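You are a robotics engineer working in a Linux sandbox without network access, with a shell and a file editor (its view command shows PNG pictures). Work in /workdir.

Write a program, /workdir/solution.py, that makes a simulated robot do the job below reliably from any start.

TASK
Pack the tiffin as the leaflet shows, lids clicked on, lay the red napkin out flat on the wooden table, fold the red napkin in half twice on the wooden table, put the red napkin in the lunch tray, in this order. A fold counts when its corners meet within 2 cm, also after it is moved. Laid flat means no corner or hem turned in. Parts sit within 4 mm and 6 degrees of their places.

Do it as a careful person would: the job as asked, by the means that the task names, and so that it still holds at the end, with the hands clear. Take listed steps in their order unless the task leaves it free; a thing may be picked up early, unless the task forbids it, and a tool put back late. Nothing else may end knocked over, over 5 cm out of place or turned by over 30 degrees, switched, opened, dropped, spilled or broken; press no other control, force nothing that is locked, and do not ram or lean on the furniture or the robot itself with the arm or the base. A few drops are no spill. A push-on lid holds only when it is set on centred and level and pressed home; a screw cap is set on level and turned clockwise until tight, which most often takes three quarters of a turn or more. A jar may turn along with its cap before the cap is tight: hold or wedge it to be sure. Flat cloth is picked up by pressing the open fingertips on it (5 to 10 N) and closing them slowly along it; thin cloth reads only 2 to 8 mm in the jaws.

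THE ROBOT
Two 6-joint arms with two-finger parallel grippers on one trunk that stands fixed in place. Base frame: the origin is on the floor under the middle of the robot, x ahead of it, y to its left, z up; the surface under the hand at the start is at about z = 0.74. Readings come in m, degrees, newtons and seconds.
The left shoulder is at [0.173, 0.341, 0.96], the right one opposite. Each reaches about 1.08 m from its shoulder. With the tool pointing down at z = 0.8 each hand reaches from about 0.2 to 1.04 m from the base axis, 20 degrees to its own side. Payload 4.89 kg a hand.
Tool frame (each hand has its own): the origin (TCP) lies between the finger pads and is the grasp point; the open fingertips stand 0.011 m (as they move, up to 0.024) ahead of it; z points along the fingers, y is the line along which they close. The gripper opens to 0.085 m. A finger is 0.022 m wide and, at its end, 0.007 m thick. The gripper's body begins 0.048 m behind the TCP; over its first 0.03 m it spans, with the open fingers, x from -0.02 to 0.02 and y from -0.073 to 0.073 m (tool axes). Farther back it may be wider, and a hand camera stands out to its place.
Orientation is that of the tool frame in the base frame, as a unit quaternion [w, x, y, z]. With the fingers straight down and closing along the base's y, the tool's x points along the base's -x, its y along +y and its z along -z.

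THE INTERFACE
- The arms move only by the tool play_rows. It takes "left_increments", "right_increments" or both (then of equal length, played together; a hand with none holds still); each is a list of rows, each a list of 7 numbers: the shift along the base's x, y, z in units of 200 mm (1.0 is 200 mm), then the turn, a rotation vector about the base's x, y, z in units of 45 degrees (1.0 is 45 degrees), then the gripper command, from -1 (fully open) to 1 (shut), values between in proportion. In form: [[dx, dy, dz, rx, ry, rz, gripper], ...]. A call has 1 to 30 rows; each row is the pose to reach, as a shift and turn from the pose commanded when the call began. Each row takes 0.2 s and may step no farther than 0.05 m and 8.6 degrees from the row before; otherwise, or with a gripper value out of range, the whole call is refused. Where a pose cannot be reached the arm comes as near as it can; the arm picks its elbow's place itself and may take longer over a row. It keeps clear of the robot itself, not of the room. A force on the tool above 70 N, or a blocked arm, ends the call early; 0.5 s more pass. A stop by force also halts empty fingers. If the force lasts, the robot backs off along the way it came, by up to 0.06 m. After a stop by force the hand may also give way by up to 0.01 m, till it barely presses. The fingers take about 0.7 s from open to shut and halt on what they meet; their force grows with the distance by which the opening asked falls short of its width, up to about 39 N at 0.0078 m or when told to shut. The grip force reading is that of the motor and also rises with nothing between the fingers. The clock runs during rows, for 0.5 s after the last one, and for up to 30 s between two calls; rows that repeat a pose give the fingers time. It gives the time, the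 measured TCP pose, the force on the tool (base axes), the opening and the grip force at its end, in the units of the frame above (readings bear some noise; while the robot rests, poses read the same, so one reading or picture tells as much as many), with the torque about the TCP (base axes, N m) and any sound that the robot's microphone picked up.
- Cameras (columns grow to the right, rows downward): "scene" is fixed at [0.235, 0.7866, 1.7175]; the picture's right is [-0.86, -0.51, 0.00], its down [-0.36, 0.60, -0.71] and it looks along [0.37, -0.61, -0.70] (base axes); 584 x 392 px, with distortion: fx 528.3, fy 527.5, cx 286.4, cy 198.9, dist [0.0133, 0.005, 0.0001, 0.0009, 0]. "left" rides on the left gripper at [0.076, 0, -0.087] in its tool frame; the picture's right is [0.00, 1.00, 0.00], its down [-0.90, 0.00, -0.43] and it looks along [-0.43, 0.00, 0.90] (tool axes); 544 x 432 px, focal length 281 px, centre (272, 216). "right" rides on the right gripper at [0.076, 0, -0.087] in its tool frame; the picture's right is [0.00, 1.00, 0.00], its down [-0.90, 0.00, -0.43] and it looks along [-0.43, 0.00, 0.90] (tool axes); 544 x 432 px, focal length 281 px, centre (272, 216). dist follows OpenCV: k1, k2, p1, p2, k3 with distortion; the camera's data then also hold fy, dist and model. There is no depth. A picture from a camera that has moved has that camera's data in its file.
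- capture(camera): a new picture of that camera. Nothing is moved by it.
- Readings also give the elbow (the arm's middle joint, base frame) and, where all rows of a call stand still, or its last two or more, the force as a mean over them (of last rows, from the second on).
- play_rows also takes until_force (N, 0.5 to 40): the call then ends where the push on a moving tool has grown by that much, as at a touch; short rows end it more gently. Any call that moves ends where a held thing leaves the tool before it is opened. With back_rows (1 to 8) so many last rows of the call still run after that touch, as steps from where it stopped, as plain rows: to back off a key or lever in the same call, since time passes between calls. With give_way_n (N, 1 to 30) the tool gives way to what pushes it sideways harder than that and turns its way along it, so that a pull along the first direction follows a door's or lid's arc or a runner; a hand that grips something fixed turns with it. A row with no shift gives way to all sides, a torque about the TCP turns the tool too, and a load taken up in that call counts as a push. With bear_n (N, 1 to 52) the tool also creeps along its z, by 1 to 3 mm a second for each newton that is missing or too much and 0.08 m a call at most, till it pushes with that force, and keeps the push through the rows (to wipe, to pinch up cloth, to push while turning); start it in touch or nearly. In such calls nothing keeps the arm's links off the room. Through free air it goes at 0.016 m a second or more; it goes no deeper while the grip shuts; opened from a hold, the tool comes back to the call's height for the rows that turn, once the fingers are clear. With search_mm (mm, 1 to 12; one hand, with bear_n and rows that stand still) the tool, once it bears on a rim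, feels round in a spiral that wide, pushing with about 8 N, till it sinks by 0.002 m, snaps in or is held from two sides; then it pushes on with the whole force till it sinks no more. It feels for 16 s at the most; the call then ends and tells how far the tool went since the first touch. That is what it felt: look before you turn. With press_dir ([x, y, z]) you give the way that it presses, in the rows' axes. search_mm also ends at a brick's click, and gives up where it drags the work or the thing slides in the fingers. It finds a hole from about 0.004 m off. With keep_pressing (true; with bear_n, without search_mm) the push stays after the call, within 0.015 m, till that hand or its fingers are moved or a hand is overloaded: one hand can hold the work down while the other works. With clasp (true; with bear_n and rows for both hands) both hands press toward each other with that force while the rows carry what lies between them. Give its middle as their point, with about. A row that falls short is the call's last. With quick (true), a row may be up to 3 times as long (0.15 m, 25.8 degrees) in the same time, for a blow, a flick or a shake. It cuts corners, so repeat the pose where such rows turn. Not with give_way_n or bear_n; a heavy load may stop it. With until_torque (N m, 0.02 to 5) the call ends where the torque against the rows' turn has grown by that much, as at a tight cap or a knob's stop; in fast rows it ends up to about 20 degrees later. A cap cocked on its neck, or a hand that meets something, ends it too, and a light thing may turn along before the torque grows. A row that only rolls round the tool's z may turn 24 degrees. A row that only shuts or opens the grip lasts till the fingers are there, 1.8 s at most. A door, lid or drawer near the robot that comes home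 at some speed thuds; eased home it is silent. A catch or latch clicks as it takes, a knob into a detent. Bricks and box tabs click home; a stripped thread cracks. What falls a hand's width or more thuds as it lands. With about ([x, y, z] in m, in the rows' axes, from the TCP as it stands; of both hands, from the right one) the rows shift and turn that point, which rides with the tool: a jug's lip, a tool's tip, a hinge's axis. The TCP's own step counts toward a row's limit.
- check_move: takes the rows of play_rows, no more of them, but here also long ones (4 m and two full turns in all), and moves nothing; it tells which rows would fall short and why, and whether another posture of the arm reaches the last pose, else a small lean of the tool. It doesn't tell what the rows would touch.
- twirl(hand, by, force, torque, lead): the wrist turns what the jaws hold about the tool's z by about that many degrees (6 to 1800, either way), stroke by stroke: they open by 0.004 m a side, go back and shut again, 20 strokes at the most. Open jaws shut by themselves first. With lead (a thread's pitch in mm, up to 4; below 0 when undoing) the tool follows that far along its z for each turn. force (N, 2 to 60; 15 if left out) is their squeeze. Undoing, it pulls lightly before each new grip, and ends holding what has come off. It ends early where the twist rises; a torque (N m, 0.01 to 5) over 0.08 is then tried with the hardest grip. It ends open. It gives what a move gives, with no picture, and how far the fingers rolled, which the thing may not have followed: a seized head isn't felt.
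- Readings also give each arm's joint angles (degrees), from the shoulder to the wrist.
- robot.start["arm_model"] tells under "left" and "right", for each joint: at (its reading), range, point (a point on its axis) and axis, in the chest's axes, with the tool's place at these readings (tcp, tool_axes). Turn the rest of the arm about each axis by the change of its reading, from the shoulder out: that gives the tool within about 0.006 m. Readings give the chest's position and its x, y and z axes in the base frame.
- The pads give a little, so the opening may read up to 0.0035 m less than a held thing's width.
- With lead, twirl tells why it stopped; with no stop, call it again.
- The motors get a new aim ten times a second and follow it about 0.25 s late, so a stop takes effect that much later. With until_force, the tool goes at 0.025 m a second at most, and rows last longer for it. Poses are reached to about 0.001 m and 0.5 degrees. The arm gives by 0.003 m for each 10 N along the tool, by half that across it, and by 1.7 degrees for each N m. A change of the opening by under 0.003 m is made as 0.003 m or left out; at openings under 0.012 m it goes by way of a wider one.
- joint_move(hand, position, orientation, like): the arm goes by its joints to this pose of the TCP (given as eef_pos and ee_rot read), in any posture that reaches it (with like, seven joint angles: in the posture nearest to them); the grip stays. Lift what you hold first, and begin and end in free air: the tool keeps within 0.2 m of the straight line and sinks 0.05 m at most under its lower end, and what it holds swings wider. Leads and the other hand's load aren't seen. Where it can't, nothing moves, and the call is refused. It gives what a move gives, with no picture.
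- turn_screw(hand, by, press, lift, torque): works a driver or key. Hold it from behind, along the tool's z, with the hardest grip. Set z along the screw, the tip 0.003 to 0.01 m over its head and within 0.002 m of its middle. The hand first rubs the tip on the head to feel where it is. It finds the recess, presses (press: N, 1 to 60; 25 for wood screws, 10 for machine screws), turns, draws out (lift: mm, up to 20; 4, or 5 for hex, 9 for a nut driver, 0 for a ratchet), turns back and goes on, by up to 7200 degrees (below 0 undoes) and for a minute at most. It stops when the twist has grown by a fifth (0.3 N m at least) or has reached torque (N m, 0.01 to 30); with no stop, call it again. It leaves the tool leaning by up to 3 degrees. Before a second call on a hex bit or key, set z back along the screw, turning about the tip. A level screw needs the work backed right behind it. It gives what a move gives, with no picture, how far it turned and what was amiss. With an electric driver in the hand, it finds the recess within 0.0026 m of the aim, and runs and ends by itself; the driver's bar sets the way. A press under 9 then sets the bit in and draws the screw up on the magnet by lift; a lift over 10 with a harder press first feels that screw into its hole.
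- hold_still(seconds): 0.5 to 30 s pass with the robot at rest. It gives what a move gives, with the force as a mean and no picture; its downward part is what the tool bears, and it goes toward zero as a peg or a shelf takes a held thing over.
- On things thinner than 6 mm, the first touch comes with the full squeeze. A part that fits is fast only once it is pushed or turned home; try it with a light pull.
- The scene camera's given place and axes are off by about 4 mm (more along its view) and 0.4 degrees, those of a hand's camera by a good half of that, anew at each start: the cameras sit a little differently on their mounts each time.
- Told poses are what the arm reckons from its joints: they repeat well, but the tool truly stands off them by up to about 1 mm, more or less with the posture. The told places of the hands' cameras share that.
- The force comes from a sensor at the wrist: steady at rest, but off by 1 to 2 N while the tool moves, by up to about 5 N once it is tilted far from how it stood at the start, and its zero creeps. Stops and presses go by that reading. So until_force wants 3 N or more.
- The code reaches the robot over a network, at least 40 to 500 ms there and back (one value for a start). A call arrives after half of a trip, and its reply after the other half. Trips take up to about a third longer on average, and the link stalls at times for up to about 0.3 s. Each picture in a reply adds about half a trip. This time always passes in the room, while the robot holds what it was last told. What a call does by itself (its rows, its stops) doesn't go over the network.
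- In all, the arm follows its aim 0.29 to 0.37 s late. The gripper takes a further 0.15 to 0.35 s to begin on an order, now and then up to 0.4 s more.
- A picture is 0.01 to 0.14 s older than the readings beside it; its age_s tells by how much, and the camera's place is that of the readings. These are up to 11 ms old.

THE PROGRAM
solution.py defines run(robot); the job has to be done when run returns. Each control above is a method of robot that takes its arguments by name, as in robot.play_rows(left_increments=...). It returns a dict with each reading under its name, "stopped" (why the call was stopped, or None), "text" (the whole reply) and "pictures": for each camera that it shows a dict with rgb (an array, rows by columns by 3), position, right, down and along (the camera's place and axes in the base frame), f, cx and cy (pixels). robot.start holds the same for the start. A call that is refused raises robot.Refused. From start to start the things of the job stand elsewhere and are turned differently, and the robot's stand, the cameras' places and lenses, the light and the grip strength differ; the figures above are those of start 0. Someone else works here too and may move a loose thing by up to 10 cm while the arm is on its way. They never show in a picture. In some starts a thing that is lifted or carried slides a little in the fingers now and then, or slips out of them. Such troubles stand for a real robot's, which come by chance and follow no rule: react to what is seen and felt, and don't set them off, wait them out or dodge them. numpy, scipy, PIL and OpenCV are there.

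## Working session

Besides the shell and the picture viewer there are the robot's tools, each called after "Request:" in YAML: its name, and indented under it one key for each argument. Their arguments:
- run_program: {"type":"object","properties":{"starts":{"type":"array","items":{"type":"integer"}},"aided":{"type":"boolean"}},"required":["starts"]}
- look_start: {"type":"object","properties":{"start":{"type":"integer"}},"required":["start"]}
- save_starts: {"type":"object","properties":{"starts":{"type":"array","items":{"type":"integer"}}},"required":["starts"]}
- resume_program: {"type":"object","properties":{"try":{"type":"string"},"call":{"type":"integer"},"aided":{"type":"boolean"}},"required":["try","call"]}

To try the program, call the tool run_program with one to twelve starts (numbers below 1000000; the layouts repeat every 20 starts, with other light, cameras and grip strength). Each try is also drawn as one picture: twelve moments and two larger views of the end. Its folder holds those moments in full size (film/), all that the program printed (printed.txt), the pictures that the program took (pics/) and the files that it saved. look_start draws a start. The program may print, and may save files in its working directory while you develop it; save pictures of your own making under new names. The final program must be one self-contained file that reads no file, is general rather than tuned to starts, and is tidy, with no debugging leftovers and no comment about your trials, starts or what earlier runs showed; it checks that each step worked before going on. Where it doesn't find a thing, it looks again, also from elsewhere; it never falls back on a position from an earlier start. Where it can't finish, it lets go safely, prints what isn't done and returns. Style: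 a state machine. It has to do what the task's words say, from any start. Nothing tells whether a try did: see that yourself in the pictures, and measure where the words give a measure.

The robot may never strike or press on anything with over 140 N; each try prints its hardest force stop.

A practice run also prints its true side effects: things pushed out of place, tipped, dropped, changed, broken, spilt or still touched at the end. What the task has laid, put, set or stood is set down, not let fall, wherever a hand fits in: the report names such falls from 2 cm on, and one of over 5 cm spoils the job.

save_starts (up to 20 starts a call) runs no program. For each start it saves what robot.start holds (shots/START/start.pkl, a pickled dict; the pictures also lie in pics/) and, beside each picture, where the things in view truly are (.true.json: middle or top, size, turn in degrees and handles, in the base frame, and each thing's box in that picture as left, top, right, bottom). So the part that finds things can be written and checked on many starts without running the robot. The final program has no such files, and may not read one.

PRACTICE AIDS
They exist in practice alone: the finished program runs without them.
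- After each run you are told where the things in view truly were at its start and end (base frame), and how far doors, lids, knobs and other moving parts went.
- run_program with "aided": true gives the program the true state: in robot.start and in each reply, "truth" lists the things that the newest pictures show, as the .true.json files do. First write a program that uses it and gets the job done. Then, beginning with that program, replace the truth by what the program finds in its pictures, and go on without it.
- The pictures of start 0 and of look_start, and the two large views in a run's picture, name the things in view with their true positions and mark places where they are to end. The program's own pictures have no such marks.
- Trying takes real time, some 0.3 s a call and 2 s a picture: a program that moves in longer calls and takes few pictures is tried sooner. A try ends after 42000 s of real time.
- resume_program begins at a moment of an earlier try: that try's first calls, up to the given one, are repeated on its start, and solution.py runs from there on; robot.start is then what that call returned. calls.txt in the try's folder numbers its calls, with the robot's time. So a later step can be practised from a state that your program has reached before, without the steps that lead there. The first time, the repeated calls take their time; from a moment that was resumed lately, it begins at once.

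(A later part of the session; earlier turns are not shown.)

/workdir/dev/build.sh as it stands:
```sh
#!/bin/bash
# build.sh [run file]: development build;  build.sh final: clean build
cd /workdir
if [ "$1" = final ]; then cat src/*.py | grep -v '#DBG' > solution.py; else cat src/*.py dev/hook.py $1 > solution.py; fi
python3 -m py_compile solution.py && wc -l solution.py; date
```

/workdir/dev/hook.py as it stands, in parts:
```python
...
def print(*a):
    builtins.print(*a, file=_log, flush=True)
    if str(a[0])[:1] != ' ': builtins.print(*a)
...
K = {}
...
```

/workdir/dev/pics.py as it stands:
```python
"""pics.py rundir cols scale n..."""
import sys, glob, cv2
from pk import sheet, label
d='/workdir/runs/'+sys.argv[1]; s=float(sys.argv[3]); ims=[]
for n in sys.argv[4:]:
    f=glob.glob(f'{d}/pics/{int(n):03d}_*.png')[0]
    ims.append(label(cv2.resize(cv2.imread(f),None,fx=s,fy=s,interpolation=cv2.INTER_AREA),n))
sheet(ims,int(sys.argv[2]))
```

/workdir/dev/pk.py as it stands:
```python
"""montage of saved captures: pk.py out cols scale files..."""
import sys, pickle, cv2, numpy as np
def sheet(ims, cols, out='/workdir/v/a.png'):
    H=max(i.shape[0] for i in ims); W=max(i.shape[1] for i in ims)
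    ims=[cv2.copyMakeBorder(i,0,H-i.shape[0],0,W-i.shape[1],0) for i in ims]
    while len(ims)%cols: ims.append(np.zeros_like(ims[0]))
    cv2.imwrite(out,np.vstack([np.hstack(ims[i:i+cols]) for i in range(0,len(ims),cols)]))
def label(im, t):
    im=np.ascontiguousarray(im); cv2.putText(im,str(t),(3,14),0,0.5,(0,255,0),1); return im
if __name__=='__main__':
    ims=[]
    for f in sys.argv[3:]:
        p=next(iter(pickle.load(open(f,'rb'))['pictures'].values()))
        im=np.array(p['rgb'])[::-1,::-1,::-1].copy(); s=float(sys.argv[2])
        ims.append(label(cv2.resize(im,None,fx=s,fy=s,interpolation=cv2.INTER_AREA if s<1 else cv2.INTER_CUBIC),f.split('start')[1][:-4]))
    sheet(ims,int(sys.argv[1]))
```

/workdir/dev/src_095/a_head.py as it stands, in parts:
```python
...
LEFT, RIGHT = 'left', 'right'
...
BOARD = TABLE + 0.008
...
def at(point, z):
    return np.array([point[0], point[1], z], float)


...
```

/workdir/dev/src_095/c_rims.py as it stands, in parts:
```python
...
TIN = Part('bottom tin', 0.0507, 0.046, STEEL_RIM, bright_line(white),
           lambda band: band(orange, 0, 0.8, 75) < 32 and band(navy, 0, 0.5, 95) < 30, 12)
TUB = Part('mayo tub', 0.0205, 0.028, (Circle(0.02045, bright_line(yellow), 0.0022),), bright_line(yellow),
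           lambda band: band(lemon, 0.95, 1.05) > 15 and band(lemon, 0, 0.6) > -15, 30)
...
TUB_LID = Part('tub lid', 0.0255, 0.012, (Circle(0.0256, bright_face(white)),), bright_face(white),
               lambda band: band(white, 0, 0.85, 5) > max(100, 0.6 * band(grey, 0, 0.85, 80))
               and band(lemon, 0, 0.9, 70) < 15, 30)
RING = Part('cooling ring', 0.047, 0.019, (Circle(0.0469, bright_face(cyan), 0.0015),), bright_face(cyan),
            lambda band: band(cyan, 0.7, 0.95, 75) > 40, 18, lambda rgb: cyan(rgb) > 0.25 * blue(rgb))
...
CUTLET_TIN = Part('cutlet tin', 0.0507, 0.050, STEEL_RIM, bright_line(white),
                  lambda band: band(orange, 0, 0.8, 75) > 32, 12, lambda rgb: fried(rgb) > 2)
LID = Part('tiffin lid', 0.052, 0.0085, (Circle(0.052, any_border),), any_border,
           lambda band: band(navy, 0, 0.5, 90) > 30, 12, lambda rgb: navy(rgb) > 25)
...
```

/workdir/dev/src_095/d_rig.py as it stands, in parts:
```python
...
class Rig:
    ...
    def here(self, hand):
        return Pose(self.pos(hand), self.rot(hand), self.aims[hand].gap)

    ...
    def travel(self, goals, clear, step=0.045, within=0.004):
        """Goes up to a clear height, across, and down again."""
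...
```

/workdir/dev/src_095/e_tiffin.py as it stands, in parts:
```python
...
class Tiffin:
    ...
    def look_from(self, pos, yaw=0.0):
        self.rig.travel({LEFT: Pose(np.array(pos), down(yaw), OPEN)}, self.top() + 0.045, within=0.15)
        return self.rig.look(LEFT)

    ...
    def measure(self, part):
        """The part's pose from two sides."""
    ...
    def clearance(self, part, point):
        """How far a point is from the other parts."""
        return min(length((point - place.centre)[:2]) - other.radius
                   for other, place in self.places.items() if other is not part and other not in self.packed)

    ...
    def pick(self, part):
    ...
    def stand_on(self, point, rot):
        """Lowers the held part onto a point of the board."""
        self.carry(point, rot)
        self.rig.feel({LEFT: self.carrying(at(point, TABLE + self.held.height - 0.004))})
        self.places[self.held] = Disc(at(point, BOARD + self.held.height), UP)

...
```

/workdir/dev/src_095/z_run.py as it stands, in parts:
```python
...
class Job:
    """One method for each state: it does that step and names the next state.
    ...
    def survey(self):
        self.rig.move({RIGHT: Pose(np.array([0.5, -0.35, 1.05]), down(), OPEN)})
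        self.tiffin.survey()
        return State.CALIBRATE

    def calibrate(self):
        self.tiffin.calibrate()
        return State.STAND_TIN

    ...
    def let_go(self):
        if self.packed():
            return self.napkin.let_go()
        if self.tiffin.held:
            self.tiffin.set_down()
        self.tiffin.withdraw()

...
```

```bash
cd /workdir && ls runs/096_start252/pics/*.png | sed 's/.*\///; s/_.*//' | head -42 | tr '\n' ' '; cd dev; python3 pics.py 096_start252 6 0.42 $(ls ../runs/096_start252/pics/*.png | sed 's/.*\///; s/_.*//' | sed -n 9,32p)
```

```text
000 000 000 003 006 008 010 013 016 018 021 023 026 031 040 043 045 048 053 066 068 073 078 082 088 090 091 094 096 101 106 109 115 117 119 127 130 134 139 142 147 149 
```

View /workdir/v/a.png

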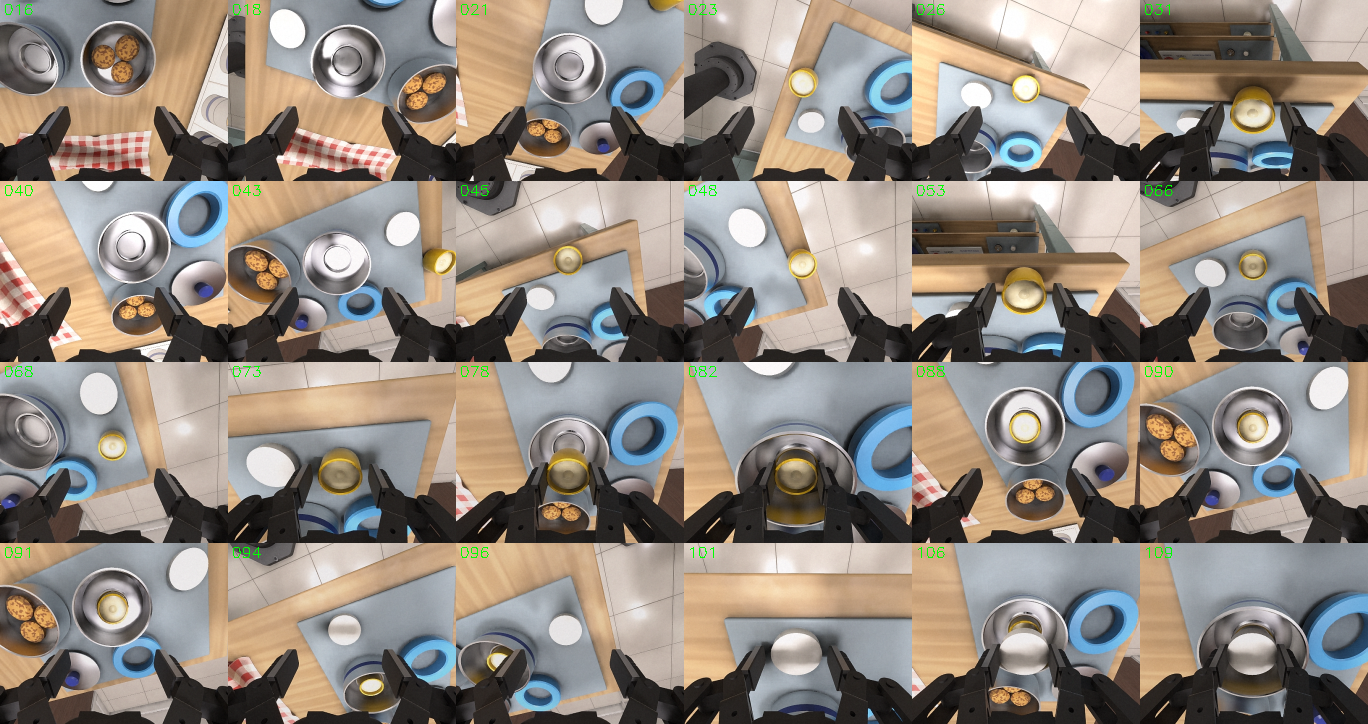

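View /workdir/runs/096_start259/film.png

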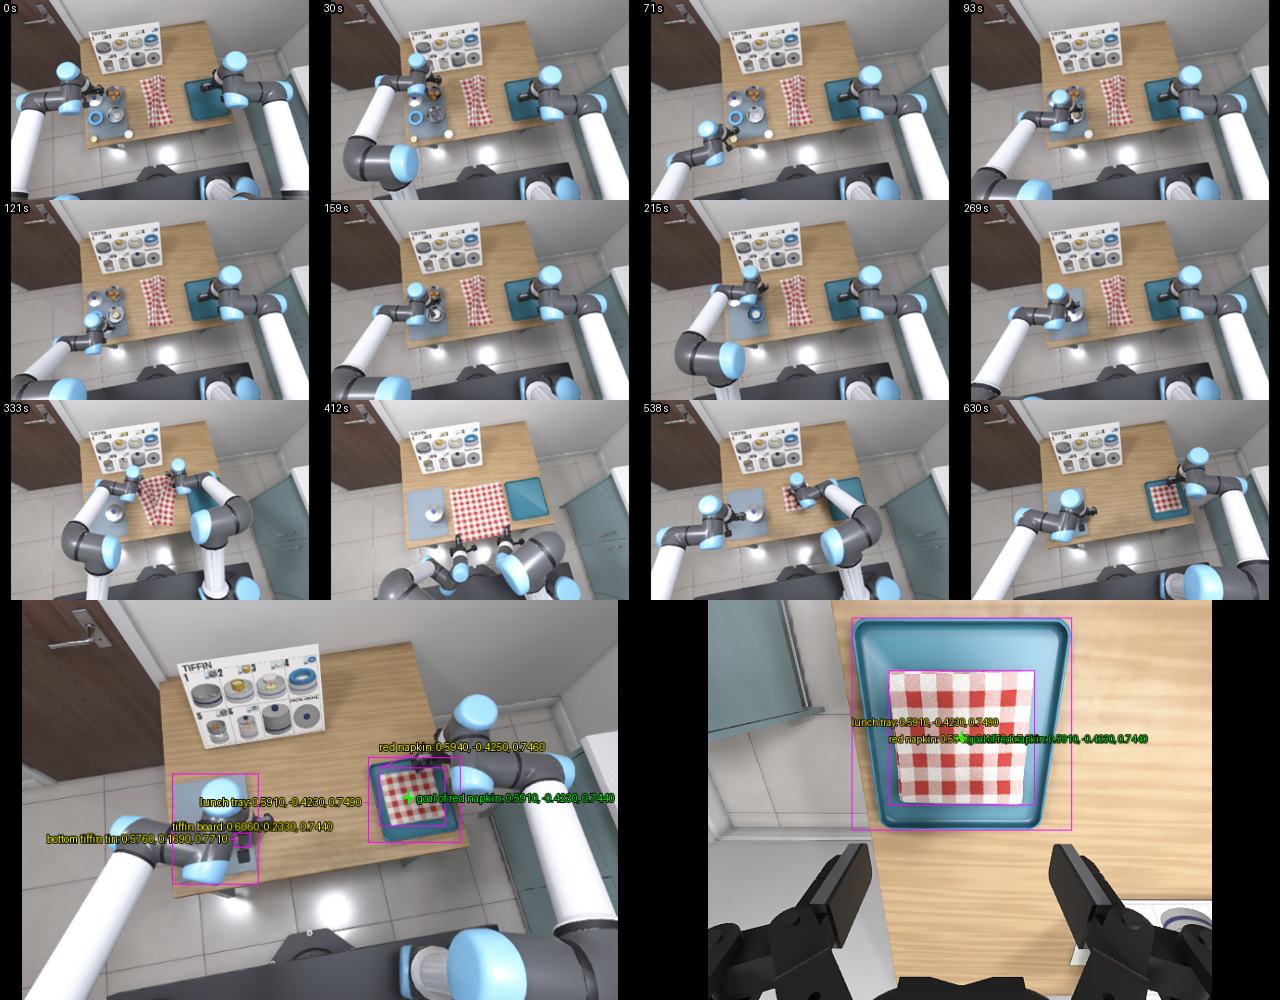

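```bash
cd /workdir && cat > dev/shuffle.py <<'E'

import random
RND = random.SystemRandom()
def setup(i):
    K.update(limit=dict(FIND_TRAY=0))
_run = run
def run(robot):
    job = Job(robot); t = job.tiffin; rig = job.rig
    home = {h: rig.here(h) for h in (LEFT, RIGHT)}
    job.survey(); job.calibrate()
    c = at(t.board.mean(0), BOARD)
    boxes = {TIN: (0.6, -0.14, 0.02, -0.19, 0.0), RING: (0.25, -0.13, 0.03, 0.0, 0.12), LID: (0.2, 0.06, 0.19, 0.03, 0.12), CUTLET_TIN: (0.2, 0.06, 0.19, -0.17, -0.03),
             TUB: (1, -0.18, -0.10, -0.16, 0.135), TUB_LID: (1, -0.175, -0.10, -0.165, 0.135)}
    for part, (p, x0, x1, y0, y1) in boxes.items():
        if RND.random() > p: continue
        for _ in range(300):
            point = c + [RND.uniform(x0, x1), RND.uniform(y0, y1), 0]
            if t.clearance(part, point) - part.radius > 0.018: break
        else: continue
        try:
            t.measure(part); t.pick(part); t.stand_on(point, None); t.let_go(); t.look_from(at(point, 0.95))
            print(' SHUFFLED', part.name, ((point - c) * 1000).round())
        except Trouble as e:
            print(' SHUFFLE TROUBLE', e); job.let_go()
    rig.travel(home, 0.95, within=0.1)
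    class R:
        start = rig.readings
        Refused = robot.Refused
        play_rows, capture, check_move = staticmethod(robot.play_rows), staticmethod(robot.capture), staticmethod(robot.check_move)
    print(' BEGIN')
    _run(R())
E
cat > dev/g.sh <<'E'
#!/bin/bash
cd /workdir; for n in "$@"; do for d in $(ls -dv runs/${n}_*); do echo -n "== ${d#runs/} "; grep -E " SHUFFLE|^[^ ]" $d/log.txt | sed -E "s/SHUFFLED//; s/While (putting a part in the tiffin|looking at a part)//; s/ +0\.\]/]/; s/ +/ /g" | tr '\n' ';' | cut -c1-700;  sed -n '/BEGIN/,$p' $d/log.txt | grep -E "^  measure" | grep -vE "tilt [01]\." | sed -E 's/measure//; s/\[.*\]//; s/ +/ /g' | tr '\n' ';'; echo; done; done
E
chmod +x dev/g.sh; dev/build.sh dev/shuffle.py
```

```text
2042 solution.py
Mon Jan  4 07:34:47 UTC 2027
```

Request:
run_program:
  starts: [20,21,22,23,24,25,26,27,28,29,32,34]
  aided: true

```text
start 20: the program ran to its end; ended at 388 s after 226 calls; force stops 0; side effects: none; picture: runs/097_start20/film.png
truly, at the start (base frame, m): bottom tiffin tin middle [0.676, 0.269, 0.771], turned -90.0 degrees; mini mayo tub middle [0.575, 0.343, 0.762], turned 104.0 degrees; cooling ring middle [0.681, 0.401, 0.758], turned -90.0 degrees; cutlet tin middle [0.814, 0.269, 0.773], turned -90.0 degrees; white tub lid middle [0.556, 0.26, 0.755], turned -48.0 degrees; tiffin lid middle [0.814, 0.399, 0.765], turned -90.0 degrees; red napkin middle [0.734, 0.007, 0.754], its own corners [[0.901, 0.091, 0.741], [0.894, -0.089, 0.744], [0.569, -0.078, 0.741], [0.573, 0.087, 0.742]], 40% lying open; wooden table top [0.892, 0.005, 0.74], turned -90.0 degrees; lunch tray top [0.665, -0.324, 0.744], turned -89.0 degrees; tiffin board middle [0.706, 0.333, 0.744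], turned -90.0 degrees; lunch tray middle [0.665, -0.324, 0.749], turned -89.0 degrees
truly, at the end (base frame, m): tiffin lid middle [0.676, 0.269, 0.847], turned -90.0 degrees; red napkin middle [0.734, 0.007, 0.754], its own corners [[0.901, 0.091, 0.741], [0.894, -0.089, 0.744], [0.569, -0.078, 0.741], [0.573, 0.087, 0.742]], 40% lying open; lunch tray top [0.665, -0.324, 0.744], turned -89.0 degrees; tiffin board middle [0.706, 0.333, 0.744], turned -90.0 degrees; lunch tray middle [0.665, -0.324, 0.749], turned -89.0 degrees; tiffin leaflet middle [1.081, 0.125, 0.873], turned -90.0 degrees
STOPPED FIND_TRAY

start 21: the program ran to its end; ended at 492 s after 257 calls; force stops 0; side effects: none; picture: runs/097_start21/film.png
truly, at the start (base frame, m): bottom tiffin tin middle [0.576, 0.119, 0.771], turned -90.0 degrees; mini mayo tub middle [0.446, 0.218, 0.762], turned -34.0 degrees; cooling ring middle [0.581, 0.251, 0.758], turned -90.0 degrees; cutlet tin middle [0.714, 0.119, 0.773], turned -90.0 degrees; white tub lid middle [0.471, 0.113, 0.755], turned 20.0 degrees; tiffin lid middle [0.714, 0.249, 0.765], turned -90.0 degrees; red napkin middle [0.634, -0.143, 0.754], its own corners [[0.801, -0.059, 0.741], [0.794, -0.239, 0.744], [0.469, -0.228, 0.741], [0.473, -0.063, 0.742]], 40% lying open; wooden table top [0.792, -0.145, 0.74], turned -90.0 degrees; lunch tray top [0.591, -0.473, 0.744], turned -90.0 degrees; tiffin board middle [0.606, 0.183, 0.744], turned -90.0 degrees; lunch tray middle [0.591, -0.473, 0.749], turned -90.0 degrees
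truly, at the end (base frame, m): bottom tiffin tin middle [0.516, 0.138, 0.771], turned -89.0 degrees; cutlet tin middle [0.515, 0.137, 0.812], turned -90.0 degrees; tiffin lid middle [0.515, 0.137, 0.847], turned -90.0 degrees; red napkin middle [0.634, -0.143, 0.754], its own corners [[0.801, -0.059, 0.741], [0.794, -0.239, 0.744], [0.469, -0.228, 0.741], [0.473, -0.063, 0.742]], 40% lying open; lunch tray top [0.591, -0.473, 0.744], turned -90.0 degrees; tiffin board middle [0.606, 0.183, 0.744], turned -90.0 degrees; lunch tray middle [0.591, -0.473, 0.749], turned -90.0 degrees
STOPPED FIND_TRAY

start 22: the program ran to its end; ended at 407 s after 237 calls; force stops 0; side effects: none; picture: runs/097_start22/film.png
truly, at the start (base frame, m): bottom tiffin tin middle [0.626, 0.169, 0.771], turned -90.0 degrees; mini mayo tub middle [0.539, 0.349, 0.762], turned -172.0 degrees; cooling ring middle [0.631, 0.301, 0.758], turned -90.0 degrees; cutlet tin middle [0.764, 0.169, 0.773], turned -90.0 degrees; white tub lid middle [0.492, 0.264, 0.755], turned -20.0 degrees; tiffin lid middle [0.764, 0.299, 0.765], turned -90.0 degrees; red napkin middle [0.684, -0.093, 0.754], its own corners [[0.851, -0.009, 0.741], [0.844, -0.188, 0.744], [0.519, -0.178, 0.741], [0.523, -0.013, 0.742]], 40% lying open; wooden table top [0.843, -0.095, 0.74], turned -90.0 degrees; lunch tray top [0.641, -0.423, 0.744], turned -90.0 degrees; tiffin board middle [0.656, 0.233, 0.744], turned -90.0 degrees; lunch tray middle [0.641, -0.423, 0.749], turned -90.0 degrees
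truly, at the end (base frame, m): bottom tiffin tin middle [0.634, 0.171, 0.771], turned -90.0 degrees; cutlet tin middle [0.634, 0.171, 0.812], turned -90.0 degrees; tiffin lid middle [0.634, 0.171, 0.847], turned -90.0 degrees; red napkin middle [0.684, -0.093, 0.754], its own corners [[0.851, -0.009, 0.741], [0.844, -0.188, 0.744], [0.519, -0.178, 0.741], [0.523, -0.013, 0.742]], 40% lying open; lunch tray top [0.641, -0.423, 0.744], turned -90.0 degrees; tiffin board middle [0.656, 0.233, 0.744], turned -90.0 degrees; lunch tray middle [0.641, -0.423, 0.749], turned -90.0 degrees; tiffin leaflet middle [1.031, 0.025, 0.873], turned -90.0 degrees
STOPPED FIND_TRAY

start 23: the program ran to its end; ended at 346 s after 195 calls; force stops 0; side effects: none; picture: runs/097_start23/film.png
truly, at the start (base frame, m): bottom tiffin tin middle [0.576, 0.169, 0.771], turned -90.0 degrees; mini mayo tub middle [0.46, 0.103, 0.76], turned 32.0 degrees; cooling ring middle [0.581, 0.301, 0.758], turned -90.0 degrees; cutlet tin middle [0.714, 0.169, 0.773], turned -90.0 degrees; white tub lid middle [0.443, 0.223, 0.755], turned 40.0 degrees; tiffin lid middle [0.714, 0.299, 0.765], turned -90.0 degrees; red napkin middle [0.634, -0.093, 0.754], its own corners [[0.801, -0.009, 0.741], [0.794, -0.189, 0.744], [0.469, -0.178, 0.741], [0.473, -0.013, 0.742]], 40% lying open; wooden table top [0.792, -0.095, 0.74], turned -90.0 degrees; lunch tray top [0.591, -0.423, 0.744], turned -90.0 degrees; tiffin board middle [0.606, 0.233, 0.744], turned -90.0 degrees; lunch tray middle [0.591, -0.423, 0.749], turned -90.0 degrees; tiffin leaflet middle [0.981, 0.025, 0.873], turned -90.0 degrees
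truly, at the end (base frame, m): bottom tiffin tin middle [0.577, 0.169, 0.771], turned -90.0 degrees; cutlet tin middle [0.576, 0.169, 0.812], turned -90.0 degrees; tiffin lid middle [0.576, 0.169, 0.847], turned -90.0 degrees; red napkin middle [0.634, -0.093, 0.754], its own corners [[0.801, -0.009, 0.741], [0.794, -0.189, 0.744], [0.469, -0.178, 0.741], [0.473, -0.013, 0.742]], 40% lying open; wooden table top [0.792, -0.095, 0.74], turned -90.0 degrees; lunch tray top [0.591, -0.423, 0.744], turned -90.0 degrees; tiffin board middle [0.606, 0.233, 0.744], turned -90.0 degrees; lunch tray middle [0.591, -0.423, 0.749], turned -90.0 degrees; tiffin leaflet middle [0.981, 0.025, 0.873], turned -90.0 degrees
STOPPED FIND_TRAY

start 24: the program ran to its end; ended at 1250 s after 567 calls; force stops 0; side effects: none; picture: runs/097_start24/film.png
truly, at the start (base frame, m): bottom tiffin tin middle [0.724, 0.169, 0.771], turned -91.0 degrees; mini mayo tub middle [0.609, 0.326, 0.762], turned 130.0 degrees; cooling ring middle [0.731, 0.301, 0.758], turned -91.0 degrees; cutlet tin middle [0.862, 0.166, 0.773], turned -91.0 degrees; white tub lid middle [0.597, 0.098, 0.751], turned -172.0 degrees; tiffin lid middle [0.864, 0.296, 0.765], turned -91.0 degrees; red napkin middle [0.784, -0.093, 0.754], its own corners [[0.951, -0.009, 0.741], [0.944, -0.188, 0.744], [0.619, -0.178, 0.741], [0.623, -0.013, 0.742]], 40% lying open; wooden table top [0.943, -0.095, 0.74], turned -90.0 degrees; lunch tray top [0.741, -0.423, 0.744], turned -90.0 degrees; lunch tray middle [0.741, -0.423, 0.749], turned -90.0 degrees
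truly, at the end (base frame, m): bottom tiffin tin middle [0.7, 0.144, 0.771], turned -91.0 degrees; cutlet tin middle [0.7, 0.143, 0.812], turned -90.0 degrees; tiffin lid middle [0.7, 0.143, 0.848], turned -92.0 degrees; red napkin middle [0.784, -0.093, 0.754], its own corners [[0.951, -0.009, 0.741], [0.944, -0.188, 0.744], [0.619, -0.178, 0.741], [0.623, -0.013, 0.742]], 40% lying open; wooden table top [0.943, -0.095, 0.74], turned -90.0 degrees; lunch tray top [0.741, -0.423, 0.744], turned -90.0 degrees; tiffin board middle [0.755, 0.232, 0.744], turned -91.0 degrees; lunch tray middle [0.741, -0.423, 0.749], turned -90.0 degrees; tiffin leaflet middle [1.131, 0.025, 0.873], turned -90.0 degrees
While looking at a part: the pictures of the tub lid do not agree
While putting a part in the tiffin: a hand cannot get to where it should
While putting a part in the tiffin: a hand cannot get to where it should
While putting a part in the tiffin: a hand cannot get to where it should
While putting a part in the tiffin: a hand cannot get to where it should
While standing the bottom tin level: the pictures of the cutlet tin do not agree
While putting a part in the tiffin: a hand cannot get to where it should
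While putting a part in the tiffin: a hand cannot get to where it should
While putting a part in the tiffin: a hand cannot get to where it should
While putting a part in the tiffin: a hand cannot get to where it should
While putting a part in the tiffin: a hand cannot get to where it should
While putting a part in the tiffin: a hand cannot get to where it should
While standing the bottom tin level: the pictures of the cutlet tin do not agree
Not done: pack the tiffin, lay the napkin out flat, fold it once, fold it twice, put it in the tray

start 25: the program ran to its end; ended at 393 s after 234 calls; force stops 0; side effects: none; picture: runs/097_start25/film.png
truly, at the start (base frame, m): bottom tiffin tin middle [0.726, 0.277, 0.771], turned -90.0 degrees; mini mayo tub middle [0.581, 0.424, 0.759], turned 161.0 degrees; cooling ring middle [0.731, 0.409, 0.758], turned -90.0 degrees; cutlet tin middle [0.864, 0.277, 0.773], turned -90.0 degrees; white tub lid middle [0.592, 0.307, 0.755], turned -14.0 degrees; tiffin lid middle [0.864, 0.407, 0.765], turned -90.0 degrees; red napkin middle [0.784, 0.007, 0.754], its own corners [[0.951, 0.091, 0.741], [0.944, -0.089, 0.744], [0.619, -0.078, 0.741], [0.623, 0.087, 0.742]], 40% lying open; wooden table top [0.942, 0.005, 0.74], turned -90.0 degrees; lunch tray middle [0.741, -0.323, 0.749], turned -90.0 degrees; tiffin board middle [0.756, 0.341, 0.744], turned -90.0 degrees
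truly, at the end (base frame, m): bottom tiffin tin middle [0.684, 0.285, 0.771], turned -90.0 degrees; cutlet tin middle [0.683, 0.285, 0.812], turned -90.0 degrees; tiffin lid middle [0.683, 0.285, 0.847], turned -90.0 degrees; red napkin middle [0.784, 0.007, 0.754], its own corners [[0.951, 0.091, 0.741], [0.944, -0.089, 0.744], [0.619, -0.078, 0.741], [0.623, 0.087, 0.742]], 40% lying open; wooden table top [0.942, 0.005, 0.74], turned -90.0 degrees; lunch tray top [0.741, -0.323, 0.744], turned -90.0 degrees; tiffin board middle [0.756, 0.341, 0.744], turned -90.0 degrees; lunch tray middle [0.741, -0.323, 0.749], turned -90.0 degrees
STOPPED FIND_TRAY

start 26: the program ran to its end; ended at 742 s after 391 calls; force stops 0; side effects: none; picture: runs/097_start26/film.png
truly, at the start (base frame, m): bottom tiffin tin middle [0.626, 0.219, 0.771], turned -90.0 degrees; mini mayo tub middle [0.507, 0.302, 0.762], turned -4.0 degrees; cooling ring middle [0.631, 0.351, 0.758], turned -90.0 degrees; cutlet tin middle [0.764, 0.219, 0.773], turned -90.0 degrees; white tub lid middle [0.507, 0.149, 0.752], turned -59.0 degrees; tiffin lid middle [0.764, 0.349, 0.765], turned -90.0 degrees; red napkin middle [0.684, -0.043, 0.754], its own corners [[0.851, 0.041, 0.741], [0.844, -0.138, 0.744], [0.519, -0.128, 0.741], [0.523, 0.037, 0.742]], 40% lying open; wooden table top [0.843, -0.045, 0.74], turned -90.0 degrees; lunch tray top [0.641, -0.373, 0.744], turned -90.0 degrees; tiffin board middle [0.656, 0.283, 0.744], turned -90.0 degrees; lunch tray middle [0.641, -0.373, 0.749], turned -90.0 degrees
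truly, at the end (base frame, m): bottom tiffin tin middle [0.679, 0.24, 0.771], turned -91.0 degrees; cutlet tin middle [0.679, 0.24, 0.812], turned -90.0 degrees; tiffin lid middle [0.679, 0.24, 0.847], turned -90.0 degrees; red napkin middle [0.684, -0.043, 0.754], its own corners [[0.851, 0.041, 0.741], [0.844, -0.138, 0.744], [0.519, -0.128, 0.741], [0.523, 0.037, 0.742]], 40% lying open; lunch tray top [0.641, -0.373, 0.744], turned -90.0 degrees; tiffin board middle [0.656, 0.283, 0.744], turned -90.0 degrees; lunch tray middle [0.641, -0.373, 0.749], turned -90.0 degrees; tiffin leaflet middle [1.031, 0.075, 0.873], turned -90.0 degrees
While looking at a part: the mayo tub is not to be seen
While putting a part in the tiffin: the bottom tin no longer stands where it did
While looking at a part: the mayo tub is not to be seen
STOPPED FIND_TRAY

start 27: the program ran to its end; ended at 403 s after 222 calls; force stops 0; side effects: none; picture: runs/097_start27/film.png
truly, at the start (base frame, m): bottom tiffin tin middle [0.623, 0.177, 0.771], turned -90.0 degrees; mini mayo tub middle [0.519, 0.22, 0.762], turned -166.0 degrees; cooling ring middle [0.628, 0.309, 0.758], turned -90.0 degrees; cutlet tin middle [0.761, 0.177, 0.773], turned -90.0 degrees; white tub lid middle [0.524, 0.099, 0.751], turned 71.0 degrees; tiffin lid middle [0.761, 0.307, 0.765], turned -90.0 degrees; red napkin middle [0.684, -0.093, 0.754], its own corners [[0.851, -0.009, 0.741], [0.844, -0.188, 0.744], [0.519, -0.178, 0.741], [0.523, -0.013, 0.742]], 40% lying open; wooden table top [0.843, -0.095, 0.74], turned -90.0 degrees; lunch tray top [0.619, -0.427, 0.744], turned -92.0 degrees; lunch tray middle [0.619, -0.427, 0.749], turned -92.0 degrees; tiffin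 board middle [0.653, 0.241, 0.744], turned -90.0 degrees
truly, at the end (base frame, m): bottom tiffin tin middle [0.618, 0.183, 0.771], turned -90.0 degrees; cutlet tin middle [0.618, 0.182, 0.812], turned -90.0 degrees; tiffin lid middle [0.618, 0.182, 0.847], turned -90.0 degrees; red napkin middle [0.684, -0.093, 0.754], its own corners [[0.851, -0.009, 0.741], [0.844, -0.188, 0.744], [0.519, -0.178, 0.741], [0.523, -0.013, 0.742]], 40% lying open; wooden table top [0.843, -0.095, 0.74], turned -90.0 degrees; lunch tray top [0.619, -0.427, 0.744], turned -92.0 degrees; tiffin board middle [0.653, 0.241, 0.744], turned -90.0 degrees; lunch tray middle [0.619, -0.427, 0.749], turned -92.0 degrees; tiffin leaflet middle [1.031, 0.025, 0.873], turned -90.0 degrees
STOPPED FIND_TRAY

start 28: the program ran to its end; ended at 459 s after 231 calls; force stops 0; side effects: none; picture: runs/097_start28/film.png
truly, at the start (base frame, m): bottom tiffin tin middle [0.626, 0.169, 0.771], turned -90.0 degrees; mini mayo tub middle [0.48, 0.306, 0.759], turned 49.0 degrees; cooling ring middle [0.631, 0.301, 0.758], turned -90.0 degrees; cutlet tin middle [0.764, 0.169, 0.773], turned -90.0 degrees; white tub lid middle [0.511, 0.089, 0.751], turned 173.0 degrees; tiffin lid middle [0.764, 0.299, 0.765], turned -90.0 degrees; red napkin middle [0.684, -0.093, 0.754], its own corners [[0.851, -0.009, 0.741], [0.844, -0.189, 0.744], [0.519, -0.178, 0.741], [0.523, -0.013, 0.742]], 40% lying open; wooden table top [0.842, -0.095, 0.74], turned -90.0 degrees; lunch tray top [0.641, -0.423, 0.744], turned -90.0 degrees; lunch tray middle [0.641, -0.423, 0.749], turned -90.0 degrees; tiffin board middle [0.656, 0.233, 0.744], turned -90.0 degrees
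truly, at the end (base frame, m): bottom tiffin tin middle [0.627, 0.169, 0.771], turned -90.0 degrees; cutlet tin middle [0.626, 0.168, 0.812], turned -93.0 degrees; tiffin lid middle [0.626, 0.168, 0.847], turned -90.0 degrees; red napkin middle [0.684, -0.093, 0.754], its own corners [[0.851, -0.009, 0.741], [0.844, -0.189, 0.744], [0.519, -0.178, 0.741], [0.523, -0.013, 0.742]], 40% lying open; wooden table top [0.842, -0.095, 0.74], turned -90.0 degrees; lunch tray top [0.641, -0.423, 0.744], turned -90.0 degrees; tiffin board middle [0.656, 0.233, 0.744], turned -90.0 degrees; lunch tray middle [0.641, -0.423, 0.749], turned -90.0 degrees; tiffin leaflet middle [1.031, 0.025, 0.873], turned -90.0 degrees
While putting a part in the tiffin: the mayo tub has slipped
STOPPED FIND_TRAY

start 29: the program ran to its end; ended at 465 s after 251 calls; force stops 0; side effects: none; picture: runs/097_start29/film.png
truly, at the start (base frame, m): bottom tiffin tin middle [0.526, 0.319, 0.771], turned -90.0 degrees; mini mayo tub middle [0.425, 0.401, 0.762], turned -75.0 degrees; cooling ring middle [0.531, 0.451, 0.758], turned -90.0 degrees; cutlet tin middle [0.664, 0.319, 0.773], turned -90.0 degrees; white tub lid middle [0.389, 0.257, 0.751], turned -57.0 degrees; tiffin lid middle [0.664, 0.449, 0.765], turned -90.0 degrees; red napkin middle [0.584, 0.057, 0.754], its own corners [[0.751, 0.141, 0.741], [0.744, -0.039, 0.744], [0.419, -0.028, 0.741], [0.423, 0.137, 0.742]], 40% lying open; wooden table top [0.742, 0.055, 0.74], turned -90.0 degrees; lunch tray top [0.541, -0.273, 0.744], turned -90.0 degrees; tiffin board middle [0.556, 0.383, 0.744], turned -90.0 degrees; lunch tray middle [0.541, -0.273, 0.749], turned -90.0 degrees; tiffin leaflet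 middle [0.931, 0.175, 0.873], turned -90.0 degrees
truly, at the end (base frame, m): bottom tiffin tin middle [0.523, 0.3, 0.771], turned -90.0 degrees; cutlet tin middle [0.523, 0.3, 0.812], turned -90.0 degrees; tiffin lid middle [0.523, 0.3, 0.847], turned -90.0 degrees; red napkin middle [0.584, 0.057, 0.754], its own corners [[0.751, 0.141, 0.741], [0.744, -0.039, 0.744], [0.419, -0.028, 0.741], [0.423, 0.137, 0.742]], 40% lying open; wooden table top [0.742, 0.055, 0.74], turned -90.0 degrees; lunch tray top [0.541, -0.273, 0.744], turned -90.0 degrees; tiffin board middle [0.556, 0.383, 0.744], turned -90.0 degrees; lunch tray middle [0.541, -0.273, 0.749], turned -90.0 degrees; tiffin leaflet middle [0.931, 0.175, 0.873], turned -90.0 degrees
While putting a part in the tiffin: the cooling ring is not between the fingers
STOPPED FIND_TRAY

start 32: the program ran to its end; ended at 901 s after 564 calls; force stops 0; side effects: tiffin pot on the floor; picture: runs/097_start32/film.png
truly, at the start (base frame, m): bottom tiffin tin middle [0.626, 0.319, 0.771], turned -90.0 degrees; mini mayo tub middle [0.482, 0.408, 0.76], turned -43.0 degrees; cooling ring middle [0.631, 0.451, 0.758], turned -90.0 degrees; cutlet tin middle [0.764, 0.319, 0.773], turned -90.0 degrees; white tub lid middle [0.526, 0.333, 0.755], turned -90.0 degrees; tiffin lid middle [0.764, 0.449, 0.765], turned -90.0 degrees; red napkin middle [0.684, 0.057, 0.754], its own corners [[0.851, 0.141, 0.741], [0.844, -0.039, 0.744], [0.519, -0.028, 0.741], [0.523, 0.137, 0.742]], 40% lying open; wooden table top [0.842, 0.055, 0.74], turned -90.0 degrees; lunch tray top [0.641, -0.273, 0.744], turned -90.0 degrees; lunch tray middle [0.641, -0.273, 0.749], turned -90.0 degrees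; tiffin board middle [0.656, 0.383, 0.744], turned -90.0 degrees
truly, at the end (base frame, m): bottom tiffin tin middle [0.623, 0.349, 0.771], turned -93.0 degrees; cooling ring middle [0.581, 0.484, 0.758], turned -90.0 degrees; cutlet tin middle [0.764, 0.319, 0.773], turned -90.0 degrees; white tub lid middle [0.519, 0.289, 0.755], turned -90.0 degrees; tiffin lid middle [0.764, 0.449, 0.765], turned -90.0 degrees; red napkin middle [0.684, 0.057, 0.754], its own corners [[0.851, 0.141, 0.741], [0.844, -0.039, 0.744], [0.519, -0.028, 0.741], [0.523, 0.137, 0.742]], 40% lying open; wooden table top [0.842, 0.055, 0.74], turned -90.0 degrees; lunch tray top [0.641, -0.273, 0.744], turned -90.0 degrees; lunch tray middle [0.641, -0.273, 0.749], turned -90.0 degrees; tiffin board middle [0.656, 0.383, 0.744], turned -90.0 degrees
While putting a part in the tiffin: the mayo tub slipped out of the fingers
While looking at a part: the mayo tub is not to be seen
While looking at a part: the mayo tub is not to be seen
While looking at a part: the mayo tub is not to be seen
While looking at a part: the mayo tub is not to be seen
While looking at a part: the mayo tub is not to be seen
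While looking at a part: the mayo tub is not to be seen
While looking at a part: the mayo tub is not to be seen
While looking at a part: the mayo tub is not to be seen
While looking at a part: the mayo tub is not to be seen
While looking at a part: the mayo tub is not to be seen
Not done: pack the tiffin, lay the napkin out flat, fold it once, fold it twice, put it in the tray

start 34: the program ran to its end; ended at 421 s after 221 calls; force stops 0; side effects: none; picture: runs/097_start34/film.png
truly, at the start (base frame, m): bottom tiffin tin middle [0.676, 0.269, 0.771], turned -90.0 degrees; mini mayo tub middle [0.549, 0.452, 0.762], turned -115.0 degrees; cooling ring middle [0.681, 0.401, 0.758], turned -90.0 degrees; cutlet tin middle [0.814, 0.269, 0.773], turned -90.0 degrees; white tub lid middle [0.582, 0.325, 0.755], turned 83.0 degrees; tiffin lid middle [0.814, 0.399, 0.765], turned -90.0 degrees; red napkin middle [0.734, 0.007, 0.754], its own corners [[0.901, 0.091, 0.741], [0.894, -0.089, 0.744], [0.569, -0.078, 0.741], [0.573, 0.087, 0.742]], 40% lying open; wooden table top [0.892, 0.005, 0.74], turned -90.0 degrees; lunch tray top [0.691, -0.323, 0.744], turned -90.0 degrees; tiffin board middle [0.706, 0.333, 0.744], turned -90.0 degrees; lunch tray middle [0.691, -0.323, 0.749], turned -90.0 degrees
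truly, at the end (base frame, m): bottom tiffin tin middle [0.649, 0.276, 0.771], turned -90.0 degrees; cutlet tin middle [0.649, 0.275, 0.812], turned -90.0 degrees; tiffin lid middle [0.649, 0.275, 0.847], turned -87.0 degrees; red napkin middle [0.734, 0.007, 0.754], its own corners [[0.901, 0.091, 0.741], [0.894, -0.089, 0.744], [0.569, -0.078, 0.741], [0.573, 0.087, 0.742]], 40% lying open; wooden table top [0.892, 0.005, 0.74], turned -90.0 degrees; lunch tray top [0.691, -0.323, 0.744], turned -90.0 degrees; tiffin board middle [0.706, 0.333, 0.744], turned -90.0 degrees; lunch tray middle [0.691, -0.323, 0.749], turned -90.0 degrees
STOPPED FIND_TRAY
```

```bash
cd /workdir && dev/g.sh 097 | cut -c1-520; echo; grep -v "^  pic" runs/097_start24/log.txt | cut -c1-170 | grep -B26 -m1 "cannot get"
```

```text
== 097_start20  cooling ring [-48. 97.]; tiffin lid [102. 65.]; mayo tub [-178. 9.]; tub lid [-155. -158.];STOPPED FIND_TRAY;
 mayo tub truetilt 12;
== 097_start21  bottom tin [-34. -82.]; tiffin lid [164. 56.]; cutlet tin [ 117. -110.]; mayo tub [-141. -157.]; tub lid [-174. 87.];STOPPED FIND_TRAY;
 tub lid truetilt 12;
== 097_start22  bottom tin [ -85. -162.]; tiffin lid [172. 48.]; mayo tub [-121. -57.]; tub lid [-147. 7.];STOPPED FIND_TRAY;
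 bottom tin truetilt 5; tiffin lid truetilt 9;
== 097_start23  mayo tub [-146. -140.]; tub lid [-156. -54.];STOPPED FIND_TRAY;
 tub lid truetilt 15;
== 097_start24  bottom tin [-58. -82.]; tiffin lid [185. 45.]; mayo tub [-147. -43.]; tub lid [-145. 131.];: the pictures of the tub lid do not agree;: a hand cannot get to where it should;: a hand cannot get to where it should;: a hand cannot get to where it should;: a hand cannot get to where it should;While standing the bottom tin level: the pictures of the cutlet tin do not agree;: a hand cannot get to where it should;: a hand cannot get to where it should;: a hand cannot get to where it should;: a hand cannot 
 tub lid truetilt 14; tiffin lid truetilt 7; tiffin lid truetilt 7; tiffin lid truetilt 7; tiffin lid truetilt 7; tiffin lid truetilt 7; tiffin lid truetilt 7; tiffin lid truetilt 7; tiffin lid truetilt 7; tiffin lid truetilt 7; cutlet tin truetilt 0; tiffin lid truetilt 7; tiffin lid truetilt 7;
== 097_start25  bottom tin [ -95. -138.]; mayo tub [-169. 95.]; tub lid [-136. 24.];STOPPED FIND_TRAY;
 bottom tin truetilt 7; mayo tub truetilt 12;
== 097_start26  cutlet tin [ 157. -125.]; mayo tub [-160. 91.]; tub lid [-166. -45.];: the mayo tub is not to be seen;: the bottom tin no longer stands where it did;: the mayo tub is not to be seen;STOPPED FIND_TRAY;
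 mayo tub truetilt 20; tub lid truetilt 13; cutlet tin truetilt 9;
== 097_start27  bottom tin [ -29. -116.]; mayo tub [-172. 70.]; tub lid [-135. -24.];STOPPED FIND_TRAY;
 mayo tub truetilt 15; tub lid truetilt 0;
== 097_start28  mayo tub [-180. -84.]; tub lid [-146. 130.];: the mayo tub has slipped;STOPPED FIND_TRAY;
 mayo tub truetilt 12; tub lid truetilt 13;
== 097_start29  bottom tin [ -39. -153.]; cutlet tin [ 74. -73.]; mayo tub [-136. 79.]; tub lid [-119. -52.];: the cooling ring is not between the fingers;STOPPED FIND_TRAY;
 bottom tin truetilt 6;
== 097_start32  bottom tin [ -5. -161.]; cooling ring [-73. 98.]; mayo tub [-167. 48.]; tub lid [-136. -98.];: the mayo tub slipped out of the fingers;: the mayo tub is not to be seen;: the mayo tub is not to be seen;: the mayo tub is not to be seen;: the mayo tub is not to be seen;: the mayo tub is not to be seen;: the mayo tub is not to be seen;: the mayo tub is not to be seen;: the mayo tub is not to be seen;: the mayo tub is not to be seen;: the mayo tub is not to be seen;Not done: pack the tiffin, lay the napk
 bottom tin truetilt 5; mayo tub truetilt 18;
== 097_start34  bottom tin [ -80. -117.]; mayo tub [-110. 133.]; tub lid [-159. -35.];STOPPED FIND_TRAY;
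 mayo tub truetilt 18;

      t=447.2 l p=[0.8621, 0.2162, 0.8572] e=[-0.   0.3  0.2] F=[0.1, 0.0, 0.1] g=0.0216/0.1    
      t=450.5 l p=[0.8623, 0.2163, 0.8041] e=[0.2 0.4 0.1] F=[0.3, 0.3, 0.3] g=0.0216/0.0 {'until_force': 4.0}   
  follow [-0.7  0.8  0.3] cutlet tin [861.4 166.2 798.3] tilt 0.5 share 0.84 ERR [-0.4  0.1  0.3] truetilt 0
      t=453.8 l p=[0.8621, 0.2164, 0.8042] e=[-0.   0.5  0.2] F=[-1.3, 0.7, 0.9] g=0.0039/16.6    
      t=455.6 l p=[0.8618, 0.216, 0.8647] e=[-0.3  0.1  0.5] F=[0.7, 0.0, -2.2] g=0.0039/16.9    
      t=458.9 l p=[0.7005, 0.0884, 0.8644] e=[ 0.2 -0.3  0.2] F=[0.1, -0.3, -2.0] g=0.0039/17.2    
  hold [-0.2  0.8 -1.2] cutlet tin [700.4  38.7 857. ] tilt 1.3 share 0.74 ERR [-0.4  0.3 -1. ] truetilt 1
  follow [0.1 0.  0.1] bottom tin [699.5 143.2 794.1] tilt 0.3 share 0.68 ERR [-0.4 -0.9  0.1] truetilt 0
      t=461.9 l p=[0.6998, 0.1936, 0.8659] e=[ 0.1 -0.1  0.5] F=[0.0, -0.3, -2.1] g=0.0039/17.2    
      t=464.9 l p=[0.7001, 0.1941, 0.8438] e=[0.4 0.4 7.4] F=[0.5, 0.4, -1.4] g=0.0039/16.6 {'until_force': 4.0}   row 10 (left hand): the force on the tool changed by as
   short -0.6 True
      t=467.5 l p=[0.7002, 0.194, 0.8435] e=[ 0.1 -0.1 -0.3] F=[0.3, 0.3, 0.0] g=0.0183/0.1    
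      t=469.8 l p=[0.6998, 0.1937, 0.8861] e=[-0.2 -0.5 -0.4] F=[0.5, 0.2, -0.4] g=0.0183/0.1    
 STATE FIND_PART 3 469.8 call 142
      t=471.4 l p=[0.7266, 0.1322, 0.9168] e=[-1.  -0.7 -0.2] F=[0.9, 0.7, -0.3] g=0.0852/0.0    
      t=477.0 l p=[0.7093, 0.1717, 0.9165] e=[-0.4  0.3 -0.5] F=[0.8, -0.5, 0.0] g=0.0852/0.1    
  measure cutlet tin [700.6 143.5 837.1] tilt 0.2 share 0.62 ERR [-0.4 -0.5  0.1] truetilt 0
 STATE FIND_PART 4 477.0 call 146
      t=483.2 l p=[0.9456, 0.2639, 0.8818] e=[-0.1 -0.3 -0.3] F=[0.6, 0.2, 0.8] g=0.0852/0.1    
      t=487.2 l p=[0.9453, 0.264, 0.8818] e=[-0.4 -0.2 -0.3] F=[0.1, -0.3, 0.3] g=0.0852/0.1    
  measure tiffin lid [941.1 269.6 754.6] tilt 6.9 share 1.00 ERR [ 0.1 -0.3  0.5] truetilt 7
 STATE PUT_PART 4 487.2 call 150
      t=490.7 l p=[0.9459, 0.2682, 0.8781] e=[-3.4 -2.   1. ] F=[0.5, 0.1, -0.3] g=0.0579/0.1    REACH
      t=492.4 l p=[0.9452, 0.2704, 0.8514] e=[-4.1  0.2 12.6] F=[0.2, 0.1, 0.1] g=0.0501/0.1    REACH
      t=493.6 l p=[0.9454, 0.2703, 0.8448] e=[-3.9  0.1  6. ] F=[0.8, 0.3, -0.2] g=0.0501/0.1    REACH
      t=494.9 l p=[0.9454, 0.2705, 0.843] e=[-3.9  0.3  4.2] F=[-0.2, -0.1, 0.1] g=0.0501/0.0    REACH
While putting a part in the tiffin: a hand cannot get to where it should
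```

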